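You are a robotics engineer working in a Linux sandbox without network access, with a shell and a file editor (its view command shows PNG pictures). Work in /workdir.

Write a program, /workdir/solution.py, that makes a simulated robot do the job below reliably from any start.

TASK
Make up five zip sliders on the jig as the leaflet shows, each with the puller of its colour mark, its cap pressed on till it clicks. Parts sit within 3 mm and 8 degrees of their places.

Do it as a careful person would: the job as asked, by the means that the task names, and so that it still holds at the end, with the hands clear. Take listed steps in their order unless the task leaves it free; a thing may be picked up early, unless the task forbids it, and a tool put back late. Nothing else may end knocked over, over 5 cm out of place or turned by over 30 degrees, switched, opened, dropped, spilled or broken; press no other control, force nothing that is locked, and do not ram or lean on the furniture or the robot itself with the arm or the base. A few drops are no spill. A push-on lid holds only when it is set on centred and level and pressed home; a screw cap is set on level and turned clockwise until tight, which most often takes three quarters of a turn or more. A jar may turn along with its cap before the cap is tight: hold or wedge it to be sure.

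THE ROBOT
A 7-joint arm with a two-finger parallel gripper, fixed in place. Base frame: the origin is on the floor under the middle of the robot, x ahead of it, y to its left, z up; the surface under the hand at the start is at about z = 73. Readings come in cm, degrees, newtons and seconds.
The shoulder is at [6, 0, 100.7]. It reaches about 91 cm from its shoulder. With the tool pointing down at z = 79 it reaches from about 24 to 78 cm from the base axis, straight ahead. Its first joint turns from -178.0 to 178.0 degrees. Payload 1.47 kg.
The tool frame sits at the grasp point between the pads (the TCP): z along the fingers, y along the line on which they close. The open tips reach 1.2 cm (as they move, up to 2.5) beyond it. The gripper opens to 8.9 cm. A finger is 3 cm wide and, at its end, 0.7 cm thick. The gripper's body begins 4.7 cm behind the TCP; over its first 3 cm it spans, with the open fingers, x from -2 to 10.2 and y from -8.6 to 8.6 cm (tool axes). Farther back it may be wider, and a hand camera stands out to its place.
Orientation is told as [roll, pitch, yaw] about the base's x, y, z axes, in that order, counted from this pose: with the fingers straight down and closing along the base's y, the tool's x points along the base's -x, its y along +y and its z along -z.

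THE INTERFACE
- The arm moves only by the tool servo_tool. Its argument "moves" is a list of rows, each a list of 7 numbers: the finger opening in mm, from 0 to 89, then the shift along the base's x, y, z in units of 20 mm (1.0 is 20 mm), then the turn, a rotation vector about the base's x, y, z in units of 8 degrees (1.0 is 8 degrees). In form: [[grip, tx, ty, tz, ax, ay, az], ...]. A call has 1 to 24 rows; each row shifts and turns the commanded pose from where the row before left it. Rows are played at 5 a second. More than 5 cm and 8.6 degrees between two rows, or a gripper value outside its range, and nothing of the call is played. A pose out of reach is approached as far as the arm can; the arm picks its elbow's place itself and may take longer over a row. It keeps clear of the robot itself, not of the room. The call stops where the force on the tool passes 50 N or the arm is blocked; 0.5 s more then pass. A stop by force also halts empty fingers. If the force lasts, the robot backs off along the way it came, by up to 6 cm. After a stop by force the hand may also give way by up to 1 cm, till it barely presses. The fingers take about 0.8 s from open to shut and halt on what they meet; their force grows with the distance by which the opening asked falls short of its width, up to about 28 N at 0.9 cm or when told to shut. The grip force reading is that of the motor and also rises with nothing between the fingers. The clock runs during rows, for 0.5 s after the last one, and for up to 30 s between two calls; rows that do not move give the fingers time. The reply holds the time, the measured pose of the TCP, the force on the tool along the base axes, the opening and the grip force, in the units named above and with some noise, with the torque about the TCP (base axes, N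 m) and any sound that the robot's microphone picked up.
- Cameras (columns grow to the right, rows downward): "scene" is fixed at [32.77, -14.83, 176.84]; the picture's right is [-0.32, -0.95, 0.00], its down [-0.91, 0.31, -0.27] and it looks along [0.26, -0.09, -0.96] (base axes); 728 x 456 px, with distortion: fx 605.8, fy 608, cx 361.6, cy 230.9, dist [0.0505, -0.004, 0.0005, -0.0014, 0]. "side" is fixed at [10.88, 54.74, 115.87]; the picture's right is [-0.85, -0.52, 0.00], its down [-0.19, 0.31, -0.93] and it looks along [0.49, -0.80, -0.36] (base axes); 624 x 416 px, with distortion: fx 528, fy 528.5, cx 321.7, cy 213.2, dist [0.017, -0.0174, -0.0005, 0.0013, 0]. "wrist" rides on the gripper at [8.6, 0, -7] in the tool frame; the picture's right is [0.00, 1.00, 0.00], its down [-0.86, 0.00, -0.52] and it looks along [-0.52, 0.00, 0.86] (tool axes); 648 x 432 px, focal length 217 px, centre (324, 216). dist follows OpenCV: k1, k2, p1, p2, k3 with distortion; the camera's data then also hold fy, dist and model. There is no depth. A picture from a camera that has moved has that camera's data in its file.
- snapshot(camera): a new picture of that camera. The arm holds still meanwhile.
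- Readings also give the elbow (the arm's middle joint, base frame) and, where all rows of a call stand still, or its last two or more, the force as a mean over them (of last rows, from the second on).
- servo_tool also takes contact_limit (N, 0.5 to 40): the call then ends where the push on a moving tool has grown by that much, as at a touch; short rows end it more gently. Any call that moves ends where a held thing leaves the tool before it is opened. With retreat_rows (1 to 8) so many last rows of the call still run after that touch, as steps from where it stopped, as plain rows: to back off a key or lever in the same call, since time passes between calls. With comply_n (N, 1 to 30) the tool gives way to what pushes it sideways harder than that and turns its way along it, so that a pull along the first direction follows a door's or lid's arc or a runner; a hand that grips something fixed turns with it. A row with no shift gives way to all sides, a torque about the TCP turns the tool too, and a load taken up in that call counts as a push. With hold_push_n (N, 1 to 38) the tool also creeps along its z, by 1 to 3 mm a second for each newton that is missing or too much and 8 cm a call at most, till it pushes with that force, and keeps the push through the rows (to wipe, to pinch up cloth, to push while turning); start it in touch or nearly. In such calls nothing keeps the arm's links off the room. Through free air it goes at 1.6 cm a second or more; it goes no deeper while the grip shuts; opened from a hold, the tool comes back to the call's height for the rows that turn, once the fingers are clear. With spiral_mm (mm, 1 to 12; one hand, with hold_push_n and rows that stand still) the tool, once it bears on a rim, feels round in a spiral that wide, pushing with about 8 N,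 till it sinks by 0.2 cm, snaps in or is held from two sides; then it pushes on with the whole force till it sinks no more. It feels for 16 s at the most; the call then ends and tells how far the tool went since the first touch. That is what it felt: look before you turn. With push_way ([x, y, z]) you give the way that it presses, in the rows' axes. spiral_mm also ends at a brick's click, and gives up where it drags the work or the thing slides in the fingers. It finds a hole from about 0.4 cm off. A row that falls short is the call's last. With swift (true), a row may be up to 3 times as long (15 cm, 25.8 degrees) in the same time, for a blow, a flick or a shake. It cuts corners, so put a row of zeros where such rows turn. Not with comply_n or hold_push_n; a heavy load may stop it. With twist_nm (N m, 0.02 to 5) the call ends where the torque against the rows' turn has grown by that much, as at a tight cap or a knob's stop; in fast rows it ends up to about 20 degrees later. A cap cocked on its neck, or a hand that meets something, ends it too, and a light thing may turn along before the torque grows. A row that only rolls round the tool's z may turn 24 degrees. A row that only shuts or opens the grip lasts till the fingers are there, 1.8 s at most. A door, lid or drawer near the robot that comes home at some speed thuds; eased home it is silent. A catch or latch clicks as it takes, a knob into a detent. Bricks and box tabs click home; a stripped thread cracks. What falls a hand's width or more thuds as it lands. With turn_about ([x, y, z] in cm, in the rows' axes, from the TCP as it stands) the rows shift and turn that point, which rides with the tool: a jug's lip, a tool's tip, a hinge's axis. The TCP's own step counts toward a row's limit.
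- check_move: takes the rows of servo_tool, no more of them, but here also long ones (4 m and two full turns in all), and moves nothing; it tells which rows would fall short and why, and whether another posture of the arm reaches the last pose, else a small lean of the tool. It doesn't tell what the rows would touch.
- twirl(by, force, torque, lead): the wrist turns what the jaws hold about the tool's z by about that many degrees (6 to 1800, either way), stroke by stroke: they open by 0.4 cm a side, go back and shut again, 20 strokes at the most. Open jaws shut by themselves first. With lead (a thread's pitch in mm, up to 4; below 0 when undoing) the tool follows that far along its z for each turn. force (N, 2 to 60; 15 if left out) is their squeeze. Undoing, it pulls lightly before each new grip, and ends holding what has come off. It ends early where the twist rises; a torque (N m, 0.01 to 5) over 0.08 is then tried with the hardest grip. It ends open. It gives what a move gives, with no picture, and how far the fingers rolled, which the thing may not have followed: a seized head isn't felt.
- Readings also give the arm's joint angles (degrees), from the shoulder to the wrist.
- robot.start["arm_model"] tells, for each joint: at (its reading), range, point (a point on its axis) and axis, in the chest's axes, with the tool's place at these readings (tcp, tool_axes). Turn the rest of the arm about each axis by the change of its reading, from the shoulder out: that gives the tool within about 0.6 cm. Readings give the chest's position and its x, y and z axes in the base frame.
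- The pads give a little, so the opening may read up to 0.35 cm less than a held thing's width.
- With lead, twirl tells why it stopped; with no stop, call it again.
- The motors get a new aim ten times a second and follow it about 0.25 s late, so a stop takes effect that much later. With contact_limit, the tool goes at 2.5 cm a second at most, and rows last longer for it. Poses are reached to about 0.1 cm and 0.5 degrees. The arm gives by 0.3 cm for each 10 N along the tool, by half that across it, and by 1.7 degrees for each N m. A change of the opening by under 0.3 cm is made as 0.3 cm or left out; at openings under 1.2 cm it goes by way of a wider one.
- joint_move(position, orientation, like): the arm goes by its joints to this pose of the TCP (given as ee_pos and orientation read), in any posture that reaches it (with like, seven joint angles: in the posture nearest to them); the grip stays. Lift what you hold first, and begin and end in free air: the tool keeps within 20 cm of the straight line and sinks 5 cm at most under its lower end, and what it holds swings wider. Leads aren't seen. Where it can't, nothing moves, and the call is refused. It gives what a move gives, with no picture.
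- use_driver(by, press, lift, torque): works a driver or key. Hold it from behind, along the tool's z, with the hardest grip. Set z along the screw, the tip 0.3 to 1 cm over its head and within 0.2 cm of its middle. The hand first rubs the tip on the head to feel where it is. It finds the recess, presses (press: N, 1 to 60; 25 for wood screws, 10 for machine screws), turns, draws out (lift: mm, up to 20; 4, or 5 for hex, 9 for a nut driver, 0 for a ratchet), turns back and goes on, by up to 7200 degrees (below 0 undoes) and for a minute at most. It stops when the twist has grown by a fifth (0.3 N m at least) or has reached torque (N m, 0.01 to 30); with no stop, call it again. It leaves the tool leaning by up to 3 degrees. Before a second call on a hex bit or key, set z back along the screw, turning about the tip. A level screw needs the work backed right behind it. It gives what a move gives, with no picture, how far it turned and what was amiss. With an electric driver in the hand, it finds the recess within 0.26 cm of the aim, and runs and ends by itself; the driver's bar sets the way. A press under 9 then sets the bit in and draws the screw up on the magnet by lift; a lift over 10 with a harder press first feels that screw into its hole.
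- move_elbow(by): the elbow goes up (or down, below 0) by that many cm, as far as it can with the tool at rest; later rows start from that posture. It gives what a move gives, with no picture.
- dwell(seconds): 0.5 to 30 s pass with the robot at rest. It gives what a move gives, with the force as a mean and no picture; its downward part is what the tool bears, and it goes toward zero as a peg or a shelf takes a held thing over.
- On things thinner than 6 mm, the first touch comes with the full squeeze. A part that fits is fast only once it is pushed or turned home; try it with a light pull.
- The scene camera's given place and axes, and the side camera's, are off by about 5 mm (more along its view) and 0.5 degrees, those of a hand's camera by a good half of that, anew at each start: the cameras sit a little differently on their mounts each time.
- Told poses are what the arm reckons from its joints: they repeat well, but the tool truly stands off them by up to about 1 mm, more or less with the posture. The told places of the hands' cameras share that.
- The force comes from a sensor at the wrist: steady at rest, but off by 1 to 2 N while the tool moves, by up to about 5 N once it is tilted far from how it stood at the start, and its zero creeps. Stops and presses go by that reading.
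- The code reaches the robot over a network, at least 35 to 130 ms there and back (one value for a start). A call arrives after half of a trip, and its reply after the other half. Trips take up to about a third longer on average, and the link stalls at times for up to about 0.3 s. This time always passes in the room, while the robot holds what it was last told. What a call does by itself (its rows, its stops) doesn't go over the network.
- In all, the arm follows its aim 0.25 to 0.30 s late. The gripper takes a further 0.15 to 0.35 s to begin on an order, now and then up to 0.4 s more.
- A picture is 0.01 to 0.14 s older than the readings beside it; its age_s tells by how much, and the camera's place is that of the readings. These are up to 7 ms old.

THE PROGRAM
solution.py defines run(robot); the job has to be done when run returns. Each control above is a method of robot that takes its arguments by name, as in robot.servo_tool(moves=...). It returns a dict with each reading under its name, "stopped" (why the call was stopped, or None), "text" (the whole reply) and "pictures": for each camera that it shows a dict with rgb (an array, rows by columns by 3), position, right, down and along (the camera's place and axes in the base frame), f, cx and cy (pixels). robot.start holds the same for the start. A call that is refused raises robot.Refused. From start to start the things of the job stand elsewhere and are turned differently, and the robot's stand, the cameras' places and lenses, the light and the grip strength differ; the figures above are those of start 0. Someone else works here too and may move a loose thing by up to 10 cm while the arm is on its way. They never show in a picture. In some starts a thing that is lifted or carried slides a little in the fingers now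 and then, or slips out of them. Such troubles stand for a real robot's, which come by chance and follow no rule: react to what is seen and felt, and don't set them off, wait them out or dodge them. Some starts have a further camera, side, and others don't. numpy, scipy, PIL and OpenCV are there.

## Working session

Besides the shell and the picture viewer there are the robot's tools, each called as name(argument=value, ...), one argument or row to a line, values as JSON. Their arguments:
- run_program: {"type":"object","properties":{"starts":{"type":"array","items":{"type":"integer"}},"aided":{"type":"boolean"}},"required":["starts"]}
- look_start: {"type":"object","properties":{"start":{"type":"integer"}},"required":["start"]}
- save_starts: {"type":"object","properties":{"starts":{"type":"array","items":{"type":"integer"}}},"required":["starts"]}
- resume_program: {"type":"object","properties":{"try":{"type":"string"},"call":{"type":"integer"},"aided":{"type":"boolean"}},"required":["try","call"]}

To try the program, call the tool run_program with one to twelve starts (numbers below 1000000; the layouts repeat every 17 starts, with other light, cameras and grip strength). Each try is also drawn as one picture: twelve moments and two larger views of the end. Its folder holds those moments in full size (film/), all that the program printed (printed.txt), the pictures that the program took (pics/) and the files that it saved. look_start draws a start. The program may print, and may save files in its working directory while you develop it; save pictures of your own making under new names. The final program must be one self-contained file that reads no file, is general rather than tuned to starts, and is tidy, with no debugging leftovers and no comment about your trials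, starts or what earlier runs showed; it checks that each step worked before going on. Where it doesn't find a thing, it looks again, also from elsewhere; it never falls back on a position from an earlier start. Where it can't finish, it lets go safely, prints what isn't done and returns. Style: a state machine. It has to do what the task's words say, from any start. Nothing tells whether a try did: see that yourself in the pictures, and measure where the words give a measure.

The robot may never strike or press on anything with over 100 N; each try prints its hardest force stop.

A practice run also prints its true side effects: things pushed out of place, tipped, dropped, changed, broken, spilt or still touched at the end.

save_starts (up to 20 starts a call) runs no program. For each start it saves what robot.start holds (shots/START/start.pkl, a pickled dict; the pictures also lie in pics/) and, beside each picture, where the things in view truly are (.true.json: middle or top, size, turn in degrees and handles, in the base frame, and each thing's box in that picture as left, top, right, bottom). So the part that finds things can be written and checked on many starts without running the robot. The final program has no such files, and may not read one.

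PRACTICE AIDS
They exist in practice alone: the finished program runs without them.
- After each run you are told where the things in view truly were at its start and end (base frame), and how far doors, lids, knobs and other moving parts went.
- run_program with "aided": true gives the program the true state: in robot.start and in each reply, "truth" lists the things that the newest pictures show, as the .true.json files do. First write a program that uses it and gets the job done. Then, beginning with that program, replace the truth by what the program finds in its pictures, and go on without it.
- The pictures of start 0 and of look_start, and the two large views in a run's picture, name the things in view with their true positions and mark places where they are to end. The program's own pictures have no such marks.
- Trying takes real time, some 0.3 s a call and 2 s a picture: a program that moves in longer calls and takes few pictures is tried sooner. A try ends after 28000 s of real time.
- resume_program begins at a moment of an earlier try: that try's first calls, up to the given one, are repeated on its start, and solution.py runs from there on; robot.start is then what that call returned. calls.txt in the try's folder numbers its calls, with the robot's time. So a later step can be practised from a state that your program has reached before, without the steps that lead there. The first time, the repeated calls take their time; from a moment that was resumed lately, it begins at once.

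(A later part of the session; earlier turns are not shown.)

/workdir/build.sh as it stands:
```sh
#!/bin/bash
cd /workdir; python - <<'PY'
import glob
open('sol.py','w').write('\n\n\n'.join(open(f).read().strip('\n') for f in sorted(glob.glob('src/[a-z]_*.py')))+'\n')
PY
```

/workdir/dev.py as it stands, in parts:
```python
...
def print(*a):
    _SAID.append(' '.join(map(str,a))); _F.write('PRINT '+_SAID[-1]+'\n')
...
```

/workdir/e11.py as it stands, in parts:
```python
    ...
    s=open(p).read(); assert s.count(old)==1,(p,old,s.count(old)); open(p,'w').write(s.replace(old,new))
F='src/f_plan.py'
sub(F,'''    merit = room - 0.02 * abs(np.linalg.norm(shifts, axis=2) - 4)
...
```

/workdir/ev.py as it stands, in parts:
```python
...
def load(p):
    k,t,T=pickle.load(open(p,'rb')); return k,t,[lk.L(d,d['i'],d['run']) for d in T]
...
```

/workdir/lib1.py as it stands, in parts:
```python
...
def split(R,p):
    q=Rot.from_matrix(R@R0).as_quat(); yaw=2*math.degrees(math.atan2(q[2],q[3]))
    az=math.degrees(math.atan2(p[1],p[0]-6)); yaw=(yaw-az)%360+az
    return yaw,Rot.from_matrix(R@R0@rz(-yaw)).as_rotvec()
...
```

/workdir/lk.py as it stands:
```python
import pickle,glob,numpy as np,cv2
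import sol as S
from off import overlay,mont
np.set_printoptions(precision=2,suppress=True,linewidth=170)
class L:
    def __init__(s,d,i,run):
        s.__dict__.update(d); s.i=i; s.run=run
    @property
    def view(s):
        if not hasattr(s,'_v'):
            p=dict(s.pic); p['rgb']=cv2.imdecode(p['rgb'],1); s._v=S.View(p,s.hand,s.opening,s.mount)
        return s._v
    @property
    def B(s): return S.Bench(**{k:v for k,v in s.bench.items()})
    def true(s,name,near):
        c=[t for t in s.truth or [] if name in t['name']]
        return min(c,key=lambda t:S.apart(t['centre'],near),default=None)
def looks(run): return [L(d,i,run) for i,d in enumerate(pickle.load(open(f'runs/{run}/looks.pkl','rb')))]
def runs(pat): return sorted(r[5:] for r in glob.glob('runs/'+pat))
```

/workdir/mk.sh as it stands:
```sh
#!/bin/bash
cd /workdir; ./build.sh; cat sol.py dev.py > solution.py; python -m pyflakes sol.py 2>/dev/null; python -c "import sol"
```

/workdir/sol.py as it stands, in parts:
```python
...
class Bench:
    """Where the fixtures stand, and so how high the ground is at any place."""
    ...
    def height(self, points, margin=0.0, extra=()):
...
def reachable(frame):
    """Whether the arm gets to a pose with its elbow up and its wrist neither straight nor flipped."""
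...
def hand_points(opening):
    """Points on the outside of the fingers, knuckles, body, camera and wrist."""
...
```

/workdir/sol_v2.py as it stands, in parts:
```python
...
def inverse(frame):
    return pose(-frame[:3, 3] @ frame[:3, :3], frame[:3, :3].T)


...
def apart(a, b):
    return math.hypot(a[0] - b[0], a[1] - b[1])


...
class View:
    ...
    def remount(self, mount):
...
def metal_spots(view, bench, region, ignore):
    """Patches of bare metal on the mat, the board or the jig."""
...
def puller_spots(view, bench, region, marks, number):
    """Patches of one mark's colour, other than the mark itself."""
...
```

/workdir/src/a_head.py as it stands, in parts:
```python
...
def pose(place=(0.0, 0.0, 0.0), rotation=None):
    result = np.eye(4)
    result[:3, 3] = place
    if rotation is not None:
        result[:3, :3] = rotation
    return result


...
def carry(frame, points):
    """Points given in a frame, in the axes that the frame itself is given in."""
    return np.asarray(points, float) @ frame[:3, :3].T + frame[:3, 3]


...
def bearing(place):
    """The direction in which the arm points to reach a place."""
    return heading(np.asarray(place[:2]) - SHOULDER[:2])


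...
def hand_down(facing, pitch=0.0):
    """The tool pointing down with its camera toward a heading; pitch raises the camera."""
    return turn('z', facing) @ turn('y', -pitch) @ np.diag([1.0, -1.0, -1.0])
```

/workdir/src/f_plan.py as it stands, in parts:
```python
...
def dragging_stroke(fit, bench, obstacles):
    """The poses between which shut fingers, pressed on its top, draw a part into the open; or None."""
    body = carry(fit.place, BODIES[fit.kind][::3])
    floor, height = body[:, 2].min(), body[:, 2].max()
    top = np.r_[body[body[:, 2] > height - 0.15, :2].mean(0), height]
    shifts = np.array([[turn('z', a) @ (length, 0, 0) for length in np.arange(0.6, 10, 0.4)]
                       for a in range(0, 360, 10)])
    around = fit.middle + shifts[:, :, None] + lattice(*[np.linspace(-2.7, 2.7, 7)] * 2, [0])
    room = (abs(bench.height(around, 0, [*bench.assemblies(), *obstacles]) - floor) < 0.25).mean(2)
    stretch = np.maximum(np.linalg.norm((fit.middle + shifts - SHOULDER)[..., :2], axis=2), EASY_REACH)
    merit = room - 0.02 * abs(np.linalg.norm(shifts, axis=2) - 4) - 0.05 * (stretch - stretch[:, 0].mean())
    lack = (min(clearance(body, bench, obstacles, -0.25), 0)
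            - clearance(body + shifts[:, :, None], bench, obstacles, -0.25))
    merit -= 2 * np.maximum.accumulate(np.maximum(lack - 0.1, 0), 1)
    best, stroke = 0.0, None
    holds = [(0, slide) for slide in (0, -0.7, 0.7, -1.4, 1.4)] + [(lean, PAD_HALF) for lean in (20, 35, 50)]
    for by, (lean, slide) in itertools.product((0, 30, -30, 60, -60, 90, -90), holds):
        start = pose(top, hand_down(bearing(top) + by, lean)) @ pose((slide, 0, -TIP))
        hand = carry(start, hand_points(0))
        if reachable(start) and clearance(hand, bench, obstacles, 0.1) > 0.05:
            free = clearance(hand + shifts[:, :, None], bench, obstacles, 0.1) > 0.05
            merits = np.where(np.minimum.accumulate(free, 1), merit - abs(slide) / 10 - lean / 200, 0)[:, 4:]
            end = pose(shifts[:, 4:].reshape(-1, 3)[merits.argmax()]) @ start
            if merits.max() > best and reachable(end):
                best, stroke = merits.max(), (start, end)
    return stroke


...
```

```bash
cd /workdir; cat > far6.py <<'EOF'
import pickle,numpy as np,sol as S,itertools,math
np.set_printoptions(precision=2,suppress=True,linewidth=170)
b=S.Bench(**pickle.load(open('far_bench.pkl','rb')))
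for top in (np.array([83.8,9.4,74.83]),np.array([86.3,31.5,73.93])):
 for by in (-90,-75,-60,-45,-30,-15,0,30):
  row=[]
  for lean in (20,35,42,50,60,70):
    fr=S.pose(top,S.hand_down(S.bearing(top)+by,lean))@S.pose((1.5,0,-S.TIP))
    hp=S.hand_points(0); P=S.carry(fr,hp); c=P[:,2]-b.height(P,0.1); k=c.argmin()
    row.append('%s %5.1f %-16s'%('R' if S.reachable(fr) else '-',c[k],hp[k].round(0).tolist()))
  print(by,' | '.join(row))
EOF
python far6.py
```

```text
-90 - -11.4 [2.0, -1.0, 2.0] | -  -4.1 [8.0, -2.0, -5.0] | -  -2.1 [11.0, -2.0, -5.0] | -   1.8 [-2.0, 0.0, 2.0] | -   1.8 [-2.0, 0.0, 2.0] | -   1.6 [-6.0, -3.0, -8.0]
-75 - -10.9 [2.0, 0.0, 2.0]  | -  -5.6 [8.0, -2.0, -5.0] | -  -3.8 [11.0, -2.0, -5.0] | -   1.8 [-2.0, 0.0, 2.0] | -   1.8 [-2.0, 0.0, 2.0] | -   1.6 [-6.0, -3.0, -8.0]
-60 - -12.7 [11.0, -2.0, -5.0] | -  -7.3 [11.0, -2.0, -5.0] | -  -1.5 [11.0, 0.0, -5.0] | -   1.8 [-2.0, 0.0, 2.0] | -   1.8 [-2.0, 0.0, 2.0] | -   1.6 [-6.0, -3.0, -8.0]
-45 - -14.8 [11.0, -2.0, -5.0] | R  -5.8 [11.0, 0.0, -5.0] | R  -2.9 [11.0, 0.0, -5.0] | R   1.8 [-2.0, 0.0, 2.0] | R   1.8 [-2.0, 0.0, 2.0] | R   1.4 [-6.0, 2.0, -10.0]
-30 - -14.3 [11.0, 0.0, -5.0] | R  -5.5 [11.0, 2.0, -5.0] | R  -2.2 [11.0, 2.0, -5.0] | R   1.4 [11.0, 2.0, -5.0] | -   1.8 [-2.0, 0.0, 2.0] | -   0.7 [-6.0, 2.0, -8.0]
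-15 - -14.8 [11.0, 2.0, -5.0] | -  -7.3 [11.0, 2.0, -5.0] | -  -3.9 [11.0, 2.0, -5.0] | -  -0.0 [11.0, 2.0, -5.0] | -   1.8 [-2.0, 0.0, 2.0] | -   0.7 [-6.0, -2.0, -8.0]
0 R  -7.4 [2.0, 5.0, -4.0] | -  -4.0 [2.0, 5.0, -4.0] | -  -2.5 [2.0, 5.0, -4.0] | -  -1.0 [2.0, 5.0, -4.0] | -   0.5 [-2.0, 5.0, -4.0] | -  -0.1 [-2.0, 5.0, -4.0]
30 - -11.3 [2.0, 5.0, -4.0] | R  -8.5 [2.0, 5.0, -4.0] | R  -7.3 [2.0, 5.0, -4.0] | R  -7.0 [-2.0, 2.0, -1.0] | -  -7.1 [-2.0, 2.0, -1.0] | -  -7.3 [-2.0, 2.0, -1.0]
-90 -   0.9 [-2.0, 0.0, 2.0] | -   0.9 [-2.0, 0.0, 2.0] | -   0.9 [-2.0, 0.0, 2.0] | -   0.9 [-2.0, 0.0, 2.0] | -   0.9 [-2.0, 0.0, 2.0] | -   0.7 [-6.0, -3.0, -8.0]
-75 -   0.9 [-2.0, 0.0, 2.0] | -   0.9 [-2.0, 0.0, 2.0] | -   0.9 [-2.0, 0.0, 2.0] | -   0.9 [-2.0, 0.0, 2.0] | -   0.9 [-2.0, 0.0, 2.0] | -   0.7 [-6.0, -3.0, -8.0]
-60 -   0.9 [-2.0, 0.0, 2.0] | -   0.9 [-2.0, 0.0, 2.0] | -   0.9 [-2.0, 0.0, 2.0] | -   0.9 [-2.0, 0.0, 2.0] | -   0.9 [-2.0, 0.0, 2.0] | -   0.7 [-6.0, -3.0, -8.0]
-45 -   0.9 [-2.0, 0.0, 2.0] | -   0.9 [-2.0, 0.0, 2.0] | -   0.9 [-2.0, 0.0, 2.0] | -   0.9 [-2.0, 0.0, 2.0] | -   0.9 [-2.0, 0.0, 2.0] | -   0.7 [-6.0, -3.0, -8.0]
-30 -   0.9 [-2.0, 0.0, 2.0] | -   0.9 [-2.0, 0.0, 2.0] | -   0.9 [-2.0, 0.0, 2.0] | -   0.9 [-2.0, 0.0, 2.0] | -   0.9 [-2.0, 0.0, 2.0] | -   0.7 [-6.0, -3.0, -8.0]
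-15 -   0.9 [-2.0, 0.0, 2.0] | -   0.9 [-2.0, 0.0, 2.0] | -   0.9 [-2.0, 0.0, 2.0] | -   0.9 [-2.0, 0.0, 2.0] | -   0.9 [-2.0, 0.0, 2.0] | -   0.7 [-6.0, -3.0, -8.0]
0 -   0.9 [-2.0, 0.0, 2.0] | -   0.9 [-2.0, 0.0, 2.0] | -   0.9 [-2.0, 0.0, 2.0] | -   0.9 [-2.0, 0.0, 2.0] | -   0.9 [-2.0, 0.0, 2.0] | -   0.7 [-6.0, -3.0, -8.0]
30 -   0.9 [-2.0, 0.0, 2.0] | -   0.9 [-2.0, 0.0, 2.0] | -   0.9 [-2.0, 0.0, 2.0] | -   0.9 [-2.0, 0.0, 2.0] | -   0.9 [-2.0, 0.0, 2.0] | -   0.7 [-6.0, -3.0, -8.0]
```

```bash
cd /workdir; cat > e12.py <<'EOF'
def sub(p,old,new):
    s=open(p).read(); assert s.count(old)==1,(p,old,s.count(old)); open(p,'w').write(s.replace(old,new))
F='src/f_plan.py'
sub(F,'''            end = pose(shifts[:, 4:].reshape(-1, 3)[merits.argmax()]) @ start
            if merits.max() > best and reachable(end):
                best, stroke = merits.max(), (start, end)
''','''            for k in np.argsort(-merits, None)[:(merits > best).sum()]:
                end = pose(shifts[:, 4:].reshape(-1, 3)[k]) @ start
                if reachable(end):
                    best, stroke = merits.flat[k], (start, end)
                    break
''')
EOF
python e12.py; ./build.sh; OMP_NUM_THREADS=1 python far5.py 1 0
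```

```text
['drag(-23,50,[-8.1  4.7])', 'move']
0 0 0
```

```bash
cd /workdir; ./mk.sh; awk 'length>110' sol.py
```

```text
(no output)
```

resume_program(
  try="031_start125",
  call=144,
)

```text
start 125: the program ran to its end; ended at 970 s after 522 calls; force stops 0; side effects: none; picture: runs/034_start125/film.png
truly, at the start (base frame, cm): zip slider middle [60.8, 17.5, 74.8], turned -88.0 degrees; red enamel puller middle [52.7, -38.9, 74.8], turned -87.0 degrees; zip slider middle [46.1, -3.6, 74.4], turned -20.0 degrees; yellow enamel puller middle [63.7, -33.5, 74.8], turned -91.0 degrees; zip slider middle [47.2, 17.5, 74.8], turned 174.0 degrees; green enamel puller middle [52.7, -44.9, 74.8], turned -88.0 degrees; zip slider middle [74.0, 10.2, 74.4], turned 167.0 degrees; blue enamel puller middle [52.7, -33.0, 74.8], turned -90.0 degrees; zip slider middle [47.5, 2.0, 74.8], turned -20.0 degrees; orange enamel puller middle [63.7, -40.4, 74.8], turned -88.0 degrees; slider cap middle [68.6, -23.6, 74.3], turned 25.0 degrees; slider cap middle [71.3, 18.1, 74.3], turned 147.0 degrees; slider cap middle [60.8, 13.7, 74.3], turned 151.0 degrees; slider cap middle [72.6, -22.5, 74.3], turned 21.0 degrees; slider cap middle [67.0, 22.2, 74.3], turned 80.0 degrees
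truly, at the end (base frame, cm): zip slider middle [59.2, -18.2, 75.6], turned -90.0 degrees; red enamel puller middle [61.5, -1.3, 75.9], turned -91.0 degrees; zip slider middle [59.2, -12.5, 75.6], turned -90.0 degrees; yellow enamel puller middle [61.5, -6.9, 75.9], turned -91.0 degrees; zip slider middle [59.1, -1.2, 75.6], turned -91.0 degrees; green enamel puller middle [61.6, -12.5, 75.9], turned -90.0 degrees; zip slider middle [59.2, -23.8, 75.6], turned -90.0 degrees; blue enamel puller middle [61.5, -18.1, 75.9], turned -89.0 degrees; zip slider middle [59.2, -6.9, 75.6], turned -90.0 degrees; orange enamel puller middle [61.5, -23.7, 75.9], turned -89.0 degrees; slider cap middle [59.2, -1.2, 76.6], turned 89.0 degrees; slider cap middle [59.3, -18.2, 76.6], turned 90.0 degrees; slider cap middle [59.3, -6.9, 76.6], turned 90.0 degrees; slider cap middle [59.3, -12.5, 76.6], turned 90.0 degrees; slider cap middle [59.3, -23.8, 76.6], turned 89.0 degrees; slider jig middle [59.4, -12.5, 74.8], turned -90.0 degrees
t=970 pics=107 said=1 |  || All five zip sliders are made up.
```

```bash
cd /workdir; grep -n -A60 "^DRAG_OUT" runs/034_start125/log.txt | cut -c1-200 | head -80
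```

```text
190:DRAG_OUT t=401 n=4 part=('slider', [83.82, 9.37, 73.53], 1)
191-   t 406.1 p [77.97, 13.96, 86.17] o [-0.1, 7.8, -173.3] F [0.1, -0.8, 0.1] op 8.84 0.0   J [5, 58, 13, 50, -13, 66, 9] 
192-   t 408.8 p [82.85, 9.9, 86.16] o [-0.4, 49.9, 156.7] F [-0.6, -1.2, 0.0] op 0.00 23.2   J [28, 51, -27, 81, -43, 14, 80] 
193-   t 410.0 p [82.82, 9.93, 79.03] o [-0.3, 49.8, 156.8] F [-0.5, -1.3, -0.3] op 0.00 22.5   J [30, 60, -31, 78, -43, 10, 87] 
194-   t 411.0 p [82.7, 10.03, 79.08] o [-0.3, 49.9, 156.7] F [-0.5, -1.4, 0.2] op 0.00 22.3   J [31, 60, -32, 79, -43, 9, 87] 
195-   t 412.0 p [82.87, 9.9, 78.96] o [-0.3, 49.8, 156.7] F [-0.5, -1.4, 0.1] op 0.00 22.7   J [30, 61, -31, 78, -43, 9, 87] 
196-   t 413.0 p [82.85, 9.9, 78.62] o [-0.3, 49.8, 156.8] F [-0.6, -1.5, 0.1] op 0.00 22.3   J [30, 61, -32, 78, -43, 9, 87] 
197-   t 414.0 p [82.84, 9.89, 78.63] o [-0.3, 49.8, 156.7] F [-0.5, -1.5, 0.2] op 0.00 22.4   J [30, 61, -32, 78, -43, 9, 87] 
198-   t 415.0 p [82.91, 9.83, 78.61] o [-0.3, 49.8, 156.7] F [-0.6, -1.2, -0.2] op 0.00 22.4   J [30, 61, -31, 78, -43, 9, 87] 
199-   t 418.4 p [82.95, 9.82, 77.41] o [-0.3, 49.8, 156.8] F [-0.3, -1.1, 0.9] op 0.00 23.0  stopped in row 14: the force on the tool changed by as much as was asked; the commanded pose now lies on t
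200-  touch_down -0.16
201-   t 422.9 p [74.73, 14.54, 77.15] o [-0.3, 50.0, 156.7] F [0.5, -2.0, 2.2] op 0.00 22.0   J [51, 58, -46, 97, -46, 3, 102] 
202-   t 423.9 p [74.77, 14.59, 79.45] o [-0.3, 49.8, 156.7] F [-0.5, -1.2, 0.0] op 0.00 22.5   J [50, 54, -45, 98, -46, 5, 99] 
203-CHOOSE t=424 n=4 part=('slider', [75.68, 14.07, 73.53], 1)
204-   t 425.0 p [74.74, 14.54, 85.49] o [-0.3, 49.8, 156.7] F [-0.4, -1.3, 0.2] op 0.00 22.6   J [49, 45, -42, 100, -46, 10, 92] 
205-   t 427.6 p [44.19, 8.06, 101.52] o [-0.3, 49.6, 156.8] F [-0.5, -1.6, 0.0] op 0.00 22.4   J [75, -50, -36, 154, -81, 73, 100] 
206-   t 430.3 p [44.19, 8.09, 101.73] o [0.0, 0.1, -168.2] F [-0.4, -0.7, 0.0] op 0.00 23.1   J [12, -17, 0, 126, 0, 71, 0] 
207-LOCATE t=430 n=4 part=('slider', [75.68, 14.07, 73.53], 1)
208-   t 432.9 p [68.8, 12.64, 77.67] o [0.0, 11.8, -168.4] F [-0.5, -0.6, -0.4] op 8.87 0.1   J [11, 39, 0, 98, 0, 31, 0] 
209-   t 434.1 p [68.81, 12.73, 77.37] o [0.0, 11.9, -168.4] F [-0.5, -0.7, -0.2] op 8.87 0.0   J [11, 40, 0, 98, 0, 31, 0] 
210-   LOOK 44
211-  identify (True, 'slider', [75.27, 14.25, 73.53], ((0.82), (7.9)))
212-   t 435.6 p [68.22, 17.93, 78.04] o [0.0, 0.0, -168.3] F [-0.1, -0.7, -0.1] op 8.87 0.0   J [16, 47, 1, 80, -1, 53, 5] 
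213-   LOOK 45
214-   t 437.1 p [70.19, 8.07, 78.04] o [0.0, 0.1, -168.4] F [-0.3, -0.4, 0.0] op 8.87 0.1   J [7, 47, 0, 80, 0, 53, -4] 
215-   LOOK 46
216-  identify (True, 'slider', [75.28, 14.25, 73.53], ((0.8), (8.1)))
217-  PLAN slider flat True tilt 0 match 0.80 -> SET_DOWN roll False width 0.5 open 1.7 facing 128 lean 0 at [75.31 14.22 76.61]
218-PICK_UP t=437 n=4 part=('slider', [75.28, 14.25, 73.53], 2)
219-   t 441.7 p [75.3, 14.26, 78.73] o [0.0, 0.0, -52.1] F [0.1, -0.7, 0.1] op 1.71 0.2   J [3, 65, 20, 48, -20, 69, -109] 
220-   t 444.8 p [75.32, 14.25, 76.61] o [0.0, 0.0, -52.2] F [-0.4, -0.7, 0.2] op 1.71 0.1   J [3, 67, 20, 49, -20, 67, -109] 
221-   t 446.4 p [75.33, 14.25, 76.63] o [0.0, 0.0, -52.2] F [-0.4, -0.6, 0.2] op 0.49 27.1   J [3, 67, 20, 49, -20, 67, -109] 
222-  take slider offset [ 0.03 -0.    3.6 ]
223-   t 447.4 p [75.34, 14.24, 77.82] o [0.0, 0.0, -52.2] F [-0.1, -0.5, -0.3] op 0.49 26.3   J [3, 66, 20, 48, -20, 68, -109] 
224-SET_DOWN t=447 n=4 part=('slider', [75.28, 14.25, 73.53], 2)
225-   t 448.4 p [75.37, 14.24, 80.18] o [0.0, 0.0, -52.2] F [-0.1, -0.7, 0.0] op 0.49 26.8   J [3, 64, 20, 48, -19, 71, -109] 
226-   t 450.0 p [60.99, 19.9, 80.08] o [0.1, 0.1, -59.6] F [-0.1, -0.6, -0.4] op 0.49 26.4   J [0, 36, 23, 99, -18, 49, -89] 
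227-   t 451.0 p [60.98, 19.94, 78.8] o [0.1, 0.1, -59.6] F [-0.1, -0.6, -0.3] op 0.49 26.7   J [0, 37, 23, 99, -18, 47, -89] 
228-   t 454.6 p [61.06, 19.94, 77.53] o [0.1, 0.1, -59.6] F [-0.3, -0.6, 0.2] op 0.49 26.7  stopped in row 15: the force on the tool changed by as much as was asked; the commanded pose now lies on th
229-  touch_down 0.00
230-   t 456.1 p [61.06, 19.94, 77.53] o [0.1, 0.1, -59.6] F [-0.1, -0.5, -0.1] op 2.29 0.1   J [1, 38, 22, 99, -19, 46, -88] 
231-   t 457.1 p [61.06, 19.99, 80.05] o [0.1, 0.1, -59.6] F [-0.3, -0.4, 0.0] op 2.29 0.1   J [0, 36, 23, 99, -18, 49, -89] 
232-LOCATE t=457 n=4 part=('slider', [61.06, 19.95, 74.83], 2)
233-   t 460.7 p [54.5, 17.61, 79.36] o [0.0, 12.2, -159.9] F [-0.2, -0.8, -0.3] op 8.87 0.0   J [15, 18, 5, 130, -4, 20, 3] 
234-   t 461.7 p [54.47, 17.58, 77.73] o [0.0, 11.9, -159.9] F [-0.4, -0.6, -0.2] op 8.87 0.0   J [15, 21, 4, 130, -4, 18, 3] 
235-   LOOK 47
236-  identify (True, 'slider', [60.97, 19.95, 74.43], ((0.82), (8.0)))
237-   t 463.2 p [53.46, 22.58, 78.9] o [0.0, -0.2, -160.0] F [0.0, -0.5, -0.1] op 8.87 0.0   J [20, 25, 6, 115, -4, 40, 8] 
238-   LOOK 48
239-   t 464.7 p [56.93, 13.18, 78.93] o [-0.1, -0.2, -160.0] F [0.0, -0.1, -0.1] op 8.87 0.0   J [11, 25, 4, 115, -2, 40, -4] 
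240-   LOOK 49
241-  identify (True, 'slider', [60.99, 19.95, 74.43], ((0.74), (7.0)))
242-  PLAN slider flat True tilt 0 match 0.74 -> REGRIP roll False width 0.5 open 1.7 facing -59 lean 0 at [61.01 19.92 77.51]
243-PICK_UP t=465 n=4 part=('slider', [60.99, 19.95, 74.43], 3)
244-   t 468.2 p [61.01, 19.99, 79.65] o [0.0, -0.2, 120.6] F [-0.1, -0.4, -0.3] op 1.65 0.0   J [28, 34, -10, 99, 8, 47, 74] 
245-   t 471.2 p [61.0, 19.99, 77.57] o [0.0, -0.2, 120.7] F [-0.2, -0.6, 0.0] op 1.65 0.0   J [28, 36, -9, 100, 8, 45, 74] 
246-   t 472.8 p [61.0, 19.99, 77.58] o [0.0, -0.2, 120.6] F [-0.3, -0.6, 0.2] op 0.49 26.4   J [28, 36, -9, 100, 8, 45, 74] 
247-  take slider offset [ 0.04 -0.    3.65]
248-   t 473.8 p [60.96, 19.99, 78.76] o [0.0, -0.2, 120.7] F [-0.1, -0.5, -0.5] op 0.49 27.1   J [28, 35, -10, 100, 8, 46, 74] 
249-REGRIP t=474 n=4 part=('slider', [60.99, 19.95, 74.43], 3)
250-   t 474.8 p [60.96, 20.06, 81.24] o [0.1, -0.2, 120.7] F [-0.2, -0.4, -0.6] op 0.49 26.1   J [28, 33, -10, 99, 7, 49, 75] 
```

View /workdir/runs/034_start125/film.png

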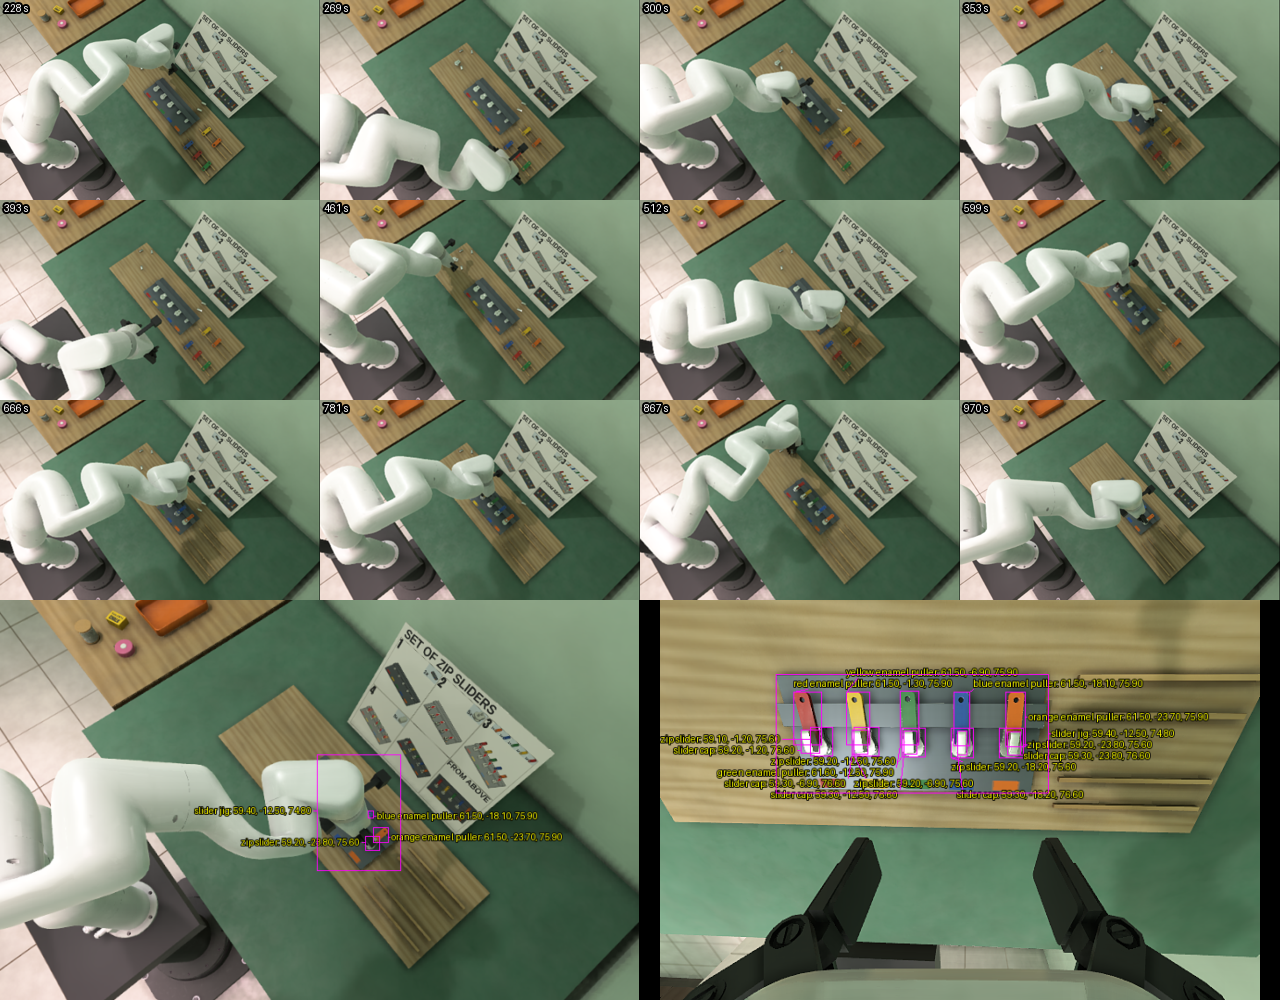

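```bash
cd /workdir; cat > far7.py <<'EOF'
import sys
from lk import *
import sol_v2 as O
rs=[r[:-10] for r in runs('0[12]*/looks.pkl')][::-1]
seen=set(); n=0
for r in rs[int(sys.argv[1])::2]:
    st=r.split('start')[1]
    if st in seen: continue
    Ls=looks(r); c=[l for l in Ls if l.state=='CALIBRATE']
    nxt=[l for l in Ls if l.state=='LOCATE']
    if len(c)<10 or not nxt: continue
    seen.add(st); bench=nxt[0].bench; marks=nxt[0].marks
    bn=S.Bench(bench['jig'],bench['board'],bench['leaflet']); bo=O.Bench(bench['jig'],bench['board'],bench['leaflet'])
    extra=[];lost=[]
    items=[(l,(bn.board,27,51.5)) for l in c[-6:]]+[(l,(S.pose(l.part[1]),13,13)) for l in nxt if l.part and l.part[1][0]>bn.board[0,3]+6][:9]
    for l,region in items:
        v=l.view; v.remount(nxt[0].mount)
        for name,f in [('metal',lambda M,b:M.metal_spots(v,b,region,[]))]+[('p%d'%k,(lambda k:lambda M,b:M.puller_spots(v,b,region,marks,k))(k)) for k in ((1,2,3) if l.state=='CALIBRATE' else ())]:
            a,b=f(S,bn),f(O,bo)
            extra+=[(name,S.carry(S.inverse(bn.leaflet),p)[:2].round(1).tolist(),round(ar,1)) for p,ar in a if not any(S.apart(p,q)<0.5 for q,_ in b)]
            lost+=[(name,S.carry(S.inverse(bn.leaflet),p)[:2].round(1).tolist(),round(ar,1)) for p,ar in b if not any(S.apart(p,q)<0.5 for q,_ in a)]
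    print(r,'extra',extra,'lost',lost,flush=True)
EOF
(OMP_NUM_THREADS=1 timeout 500 python far7.py 0 > far7a.txt 2>&1 &  OMP_NUM_THREADS=1 timeout 500 python far7.py 1 > far7b.txt 2>&1; wait); cat far7a.txt far7b.txt | cut -c1-330
```

```text
020_start39 extra [] lost []
020_start34 extra [] lost []
020_start25 extra [] lost []
019_start32 extra [] lost []
019_start28 extra [('metal', [-29.6, 3.6], 5.1)] lost [('metal', [-31.0, 2.3], 1.3), ('metal', [-29.0, 4.2], 3.5)]
019_start18 extra [] lost []
018_start9 extra [] lost []
018_start23 extra [] lost []
018_start20 extra [] lost []
018_start14 extra [] lost []
017_start5 extra [] lost []
017_start10 extra [] lost []
012_start6 extra [] lost []
012_start2 extra [] lost []
012_start12 extra [] lost []
011_start8 extra [] lost [('metal', [-31.7, 11.8], 0.6)]
011_start3 extra [] lost []
020_start38 extra [] lost []
020_start32 extra [('metal', [-20.0, -27.8], 0.6)] lost []
020_start22 extra [] lost []
019_start29 extra [] lost []
019_start24 extra [] lost []
019_start17 extra [] lost []
018_start8 extra [] lost []
018_start21 extra [] lost []
018_start19 extra [] lost []
018_start10 extra [] lost []
017_start16 extra [] lost []
017_start13 extra [] lost []
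017_start1 extra [] lost []
012_start7 extra [] lost []
012_start4 extra [] lost []
012_start15 extra [] lost []
012_start11 extra [('metal', [-3.2, 32.0], 3.2)] lost [('metal', [-3.3, 31.4], 1.9), ('metal', [-2.8, 33.2], 0.5)]
011_start5 extra [] lost []
011_start0 extra [] lost []
```

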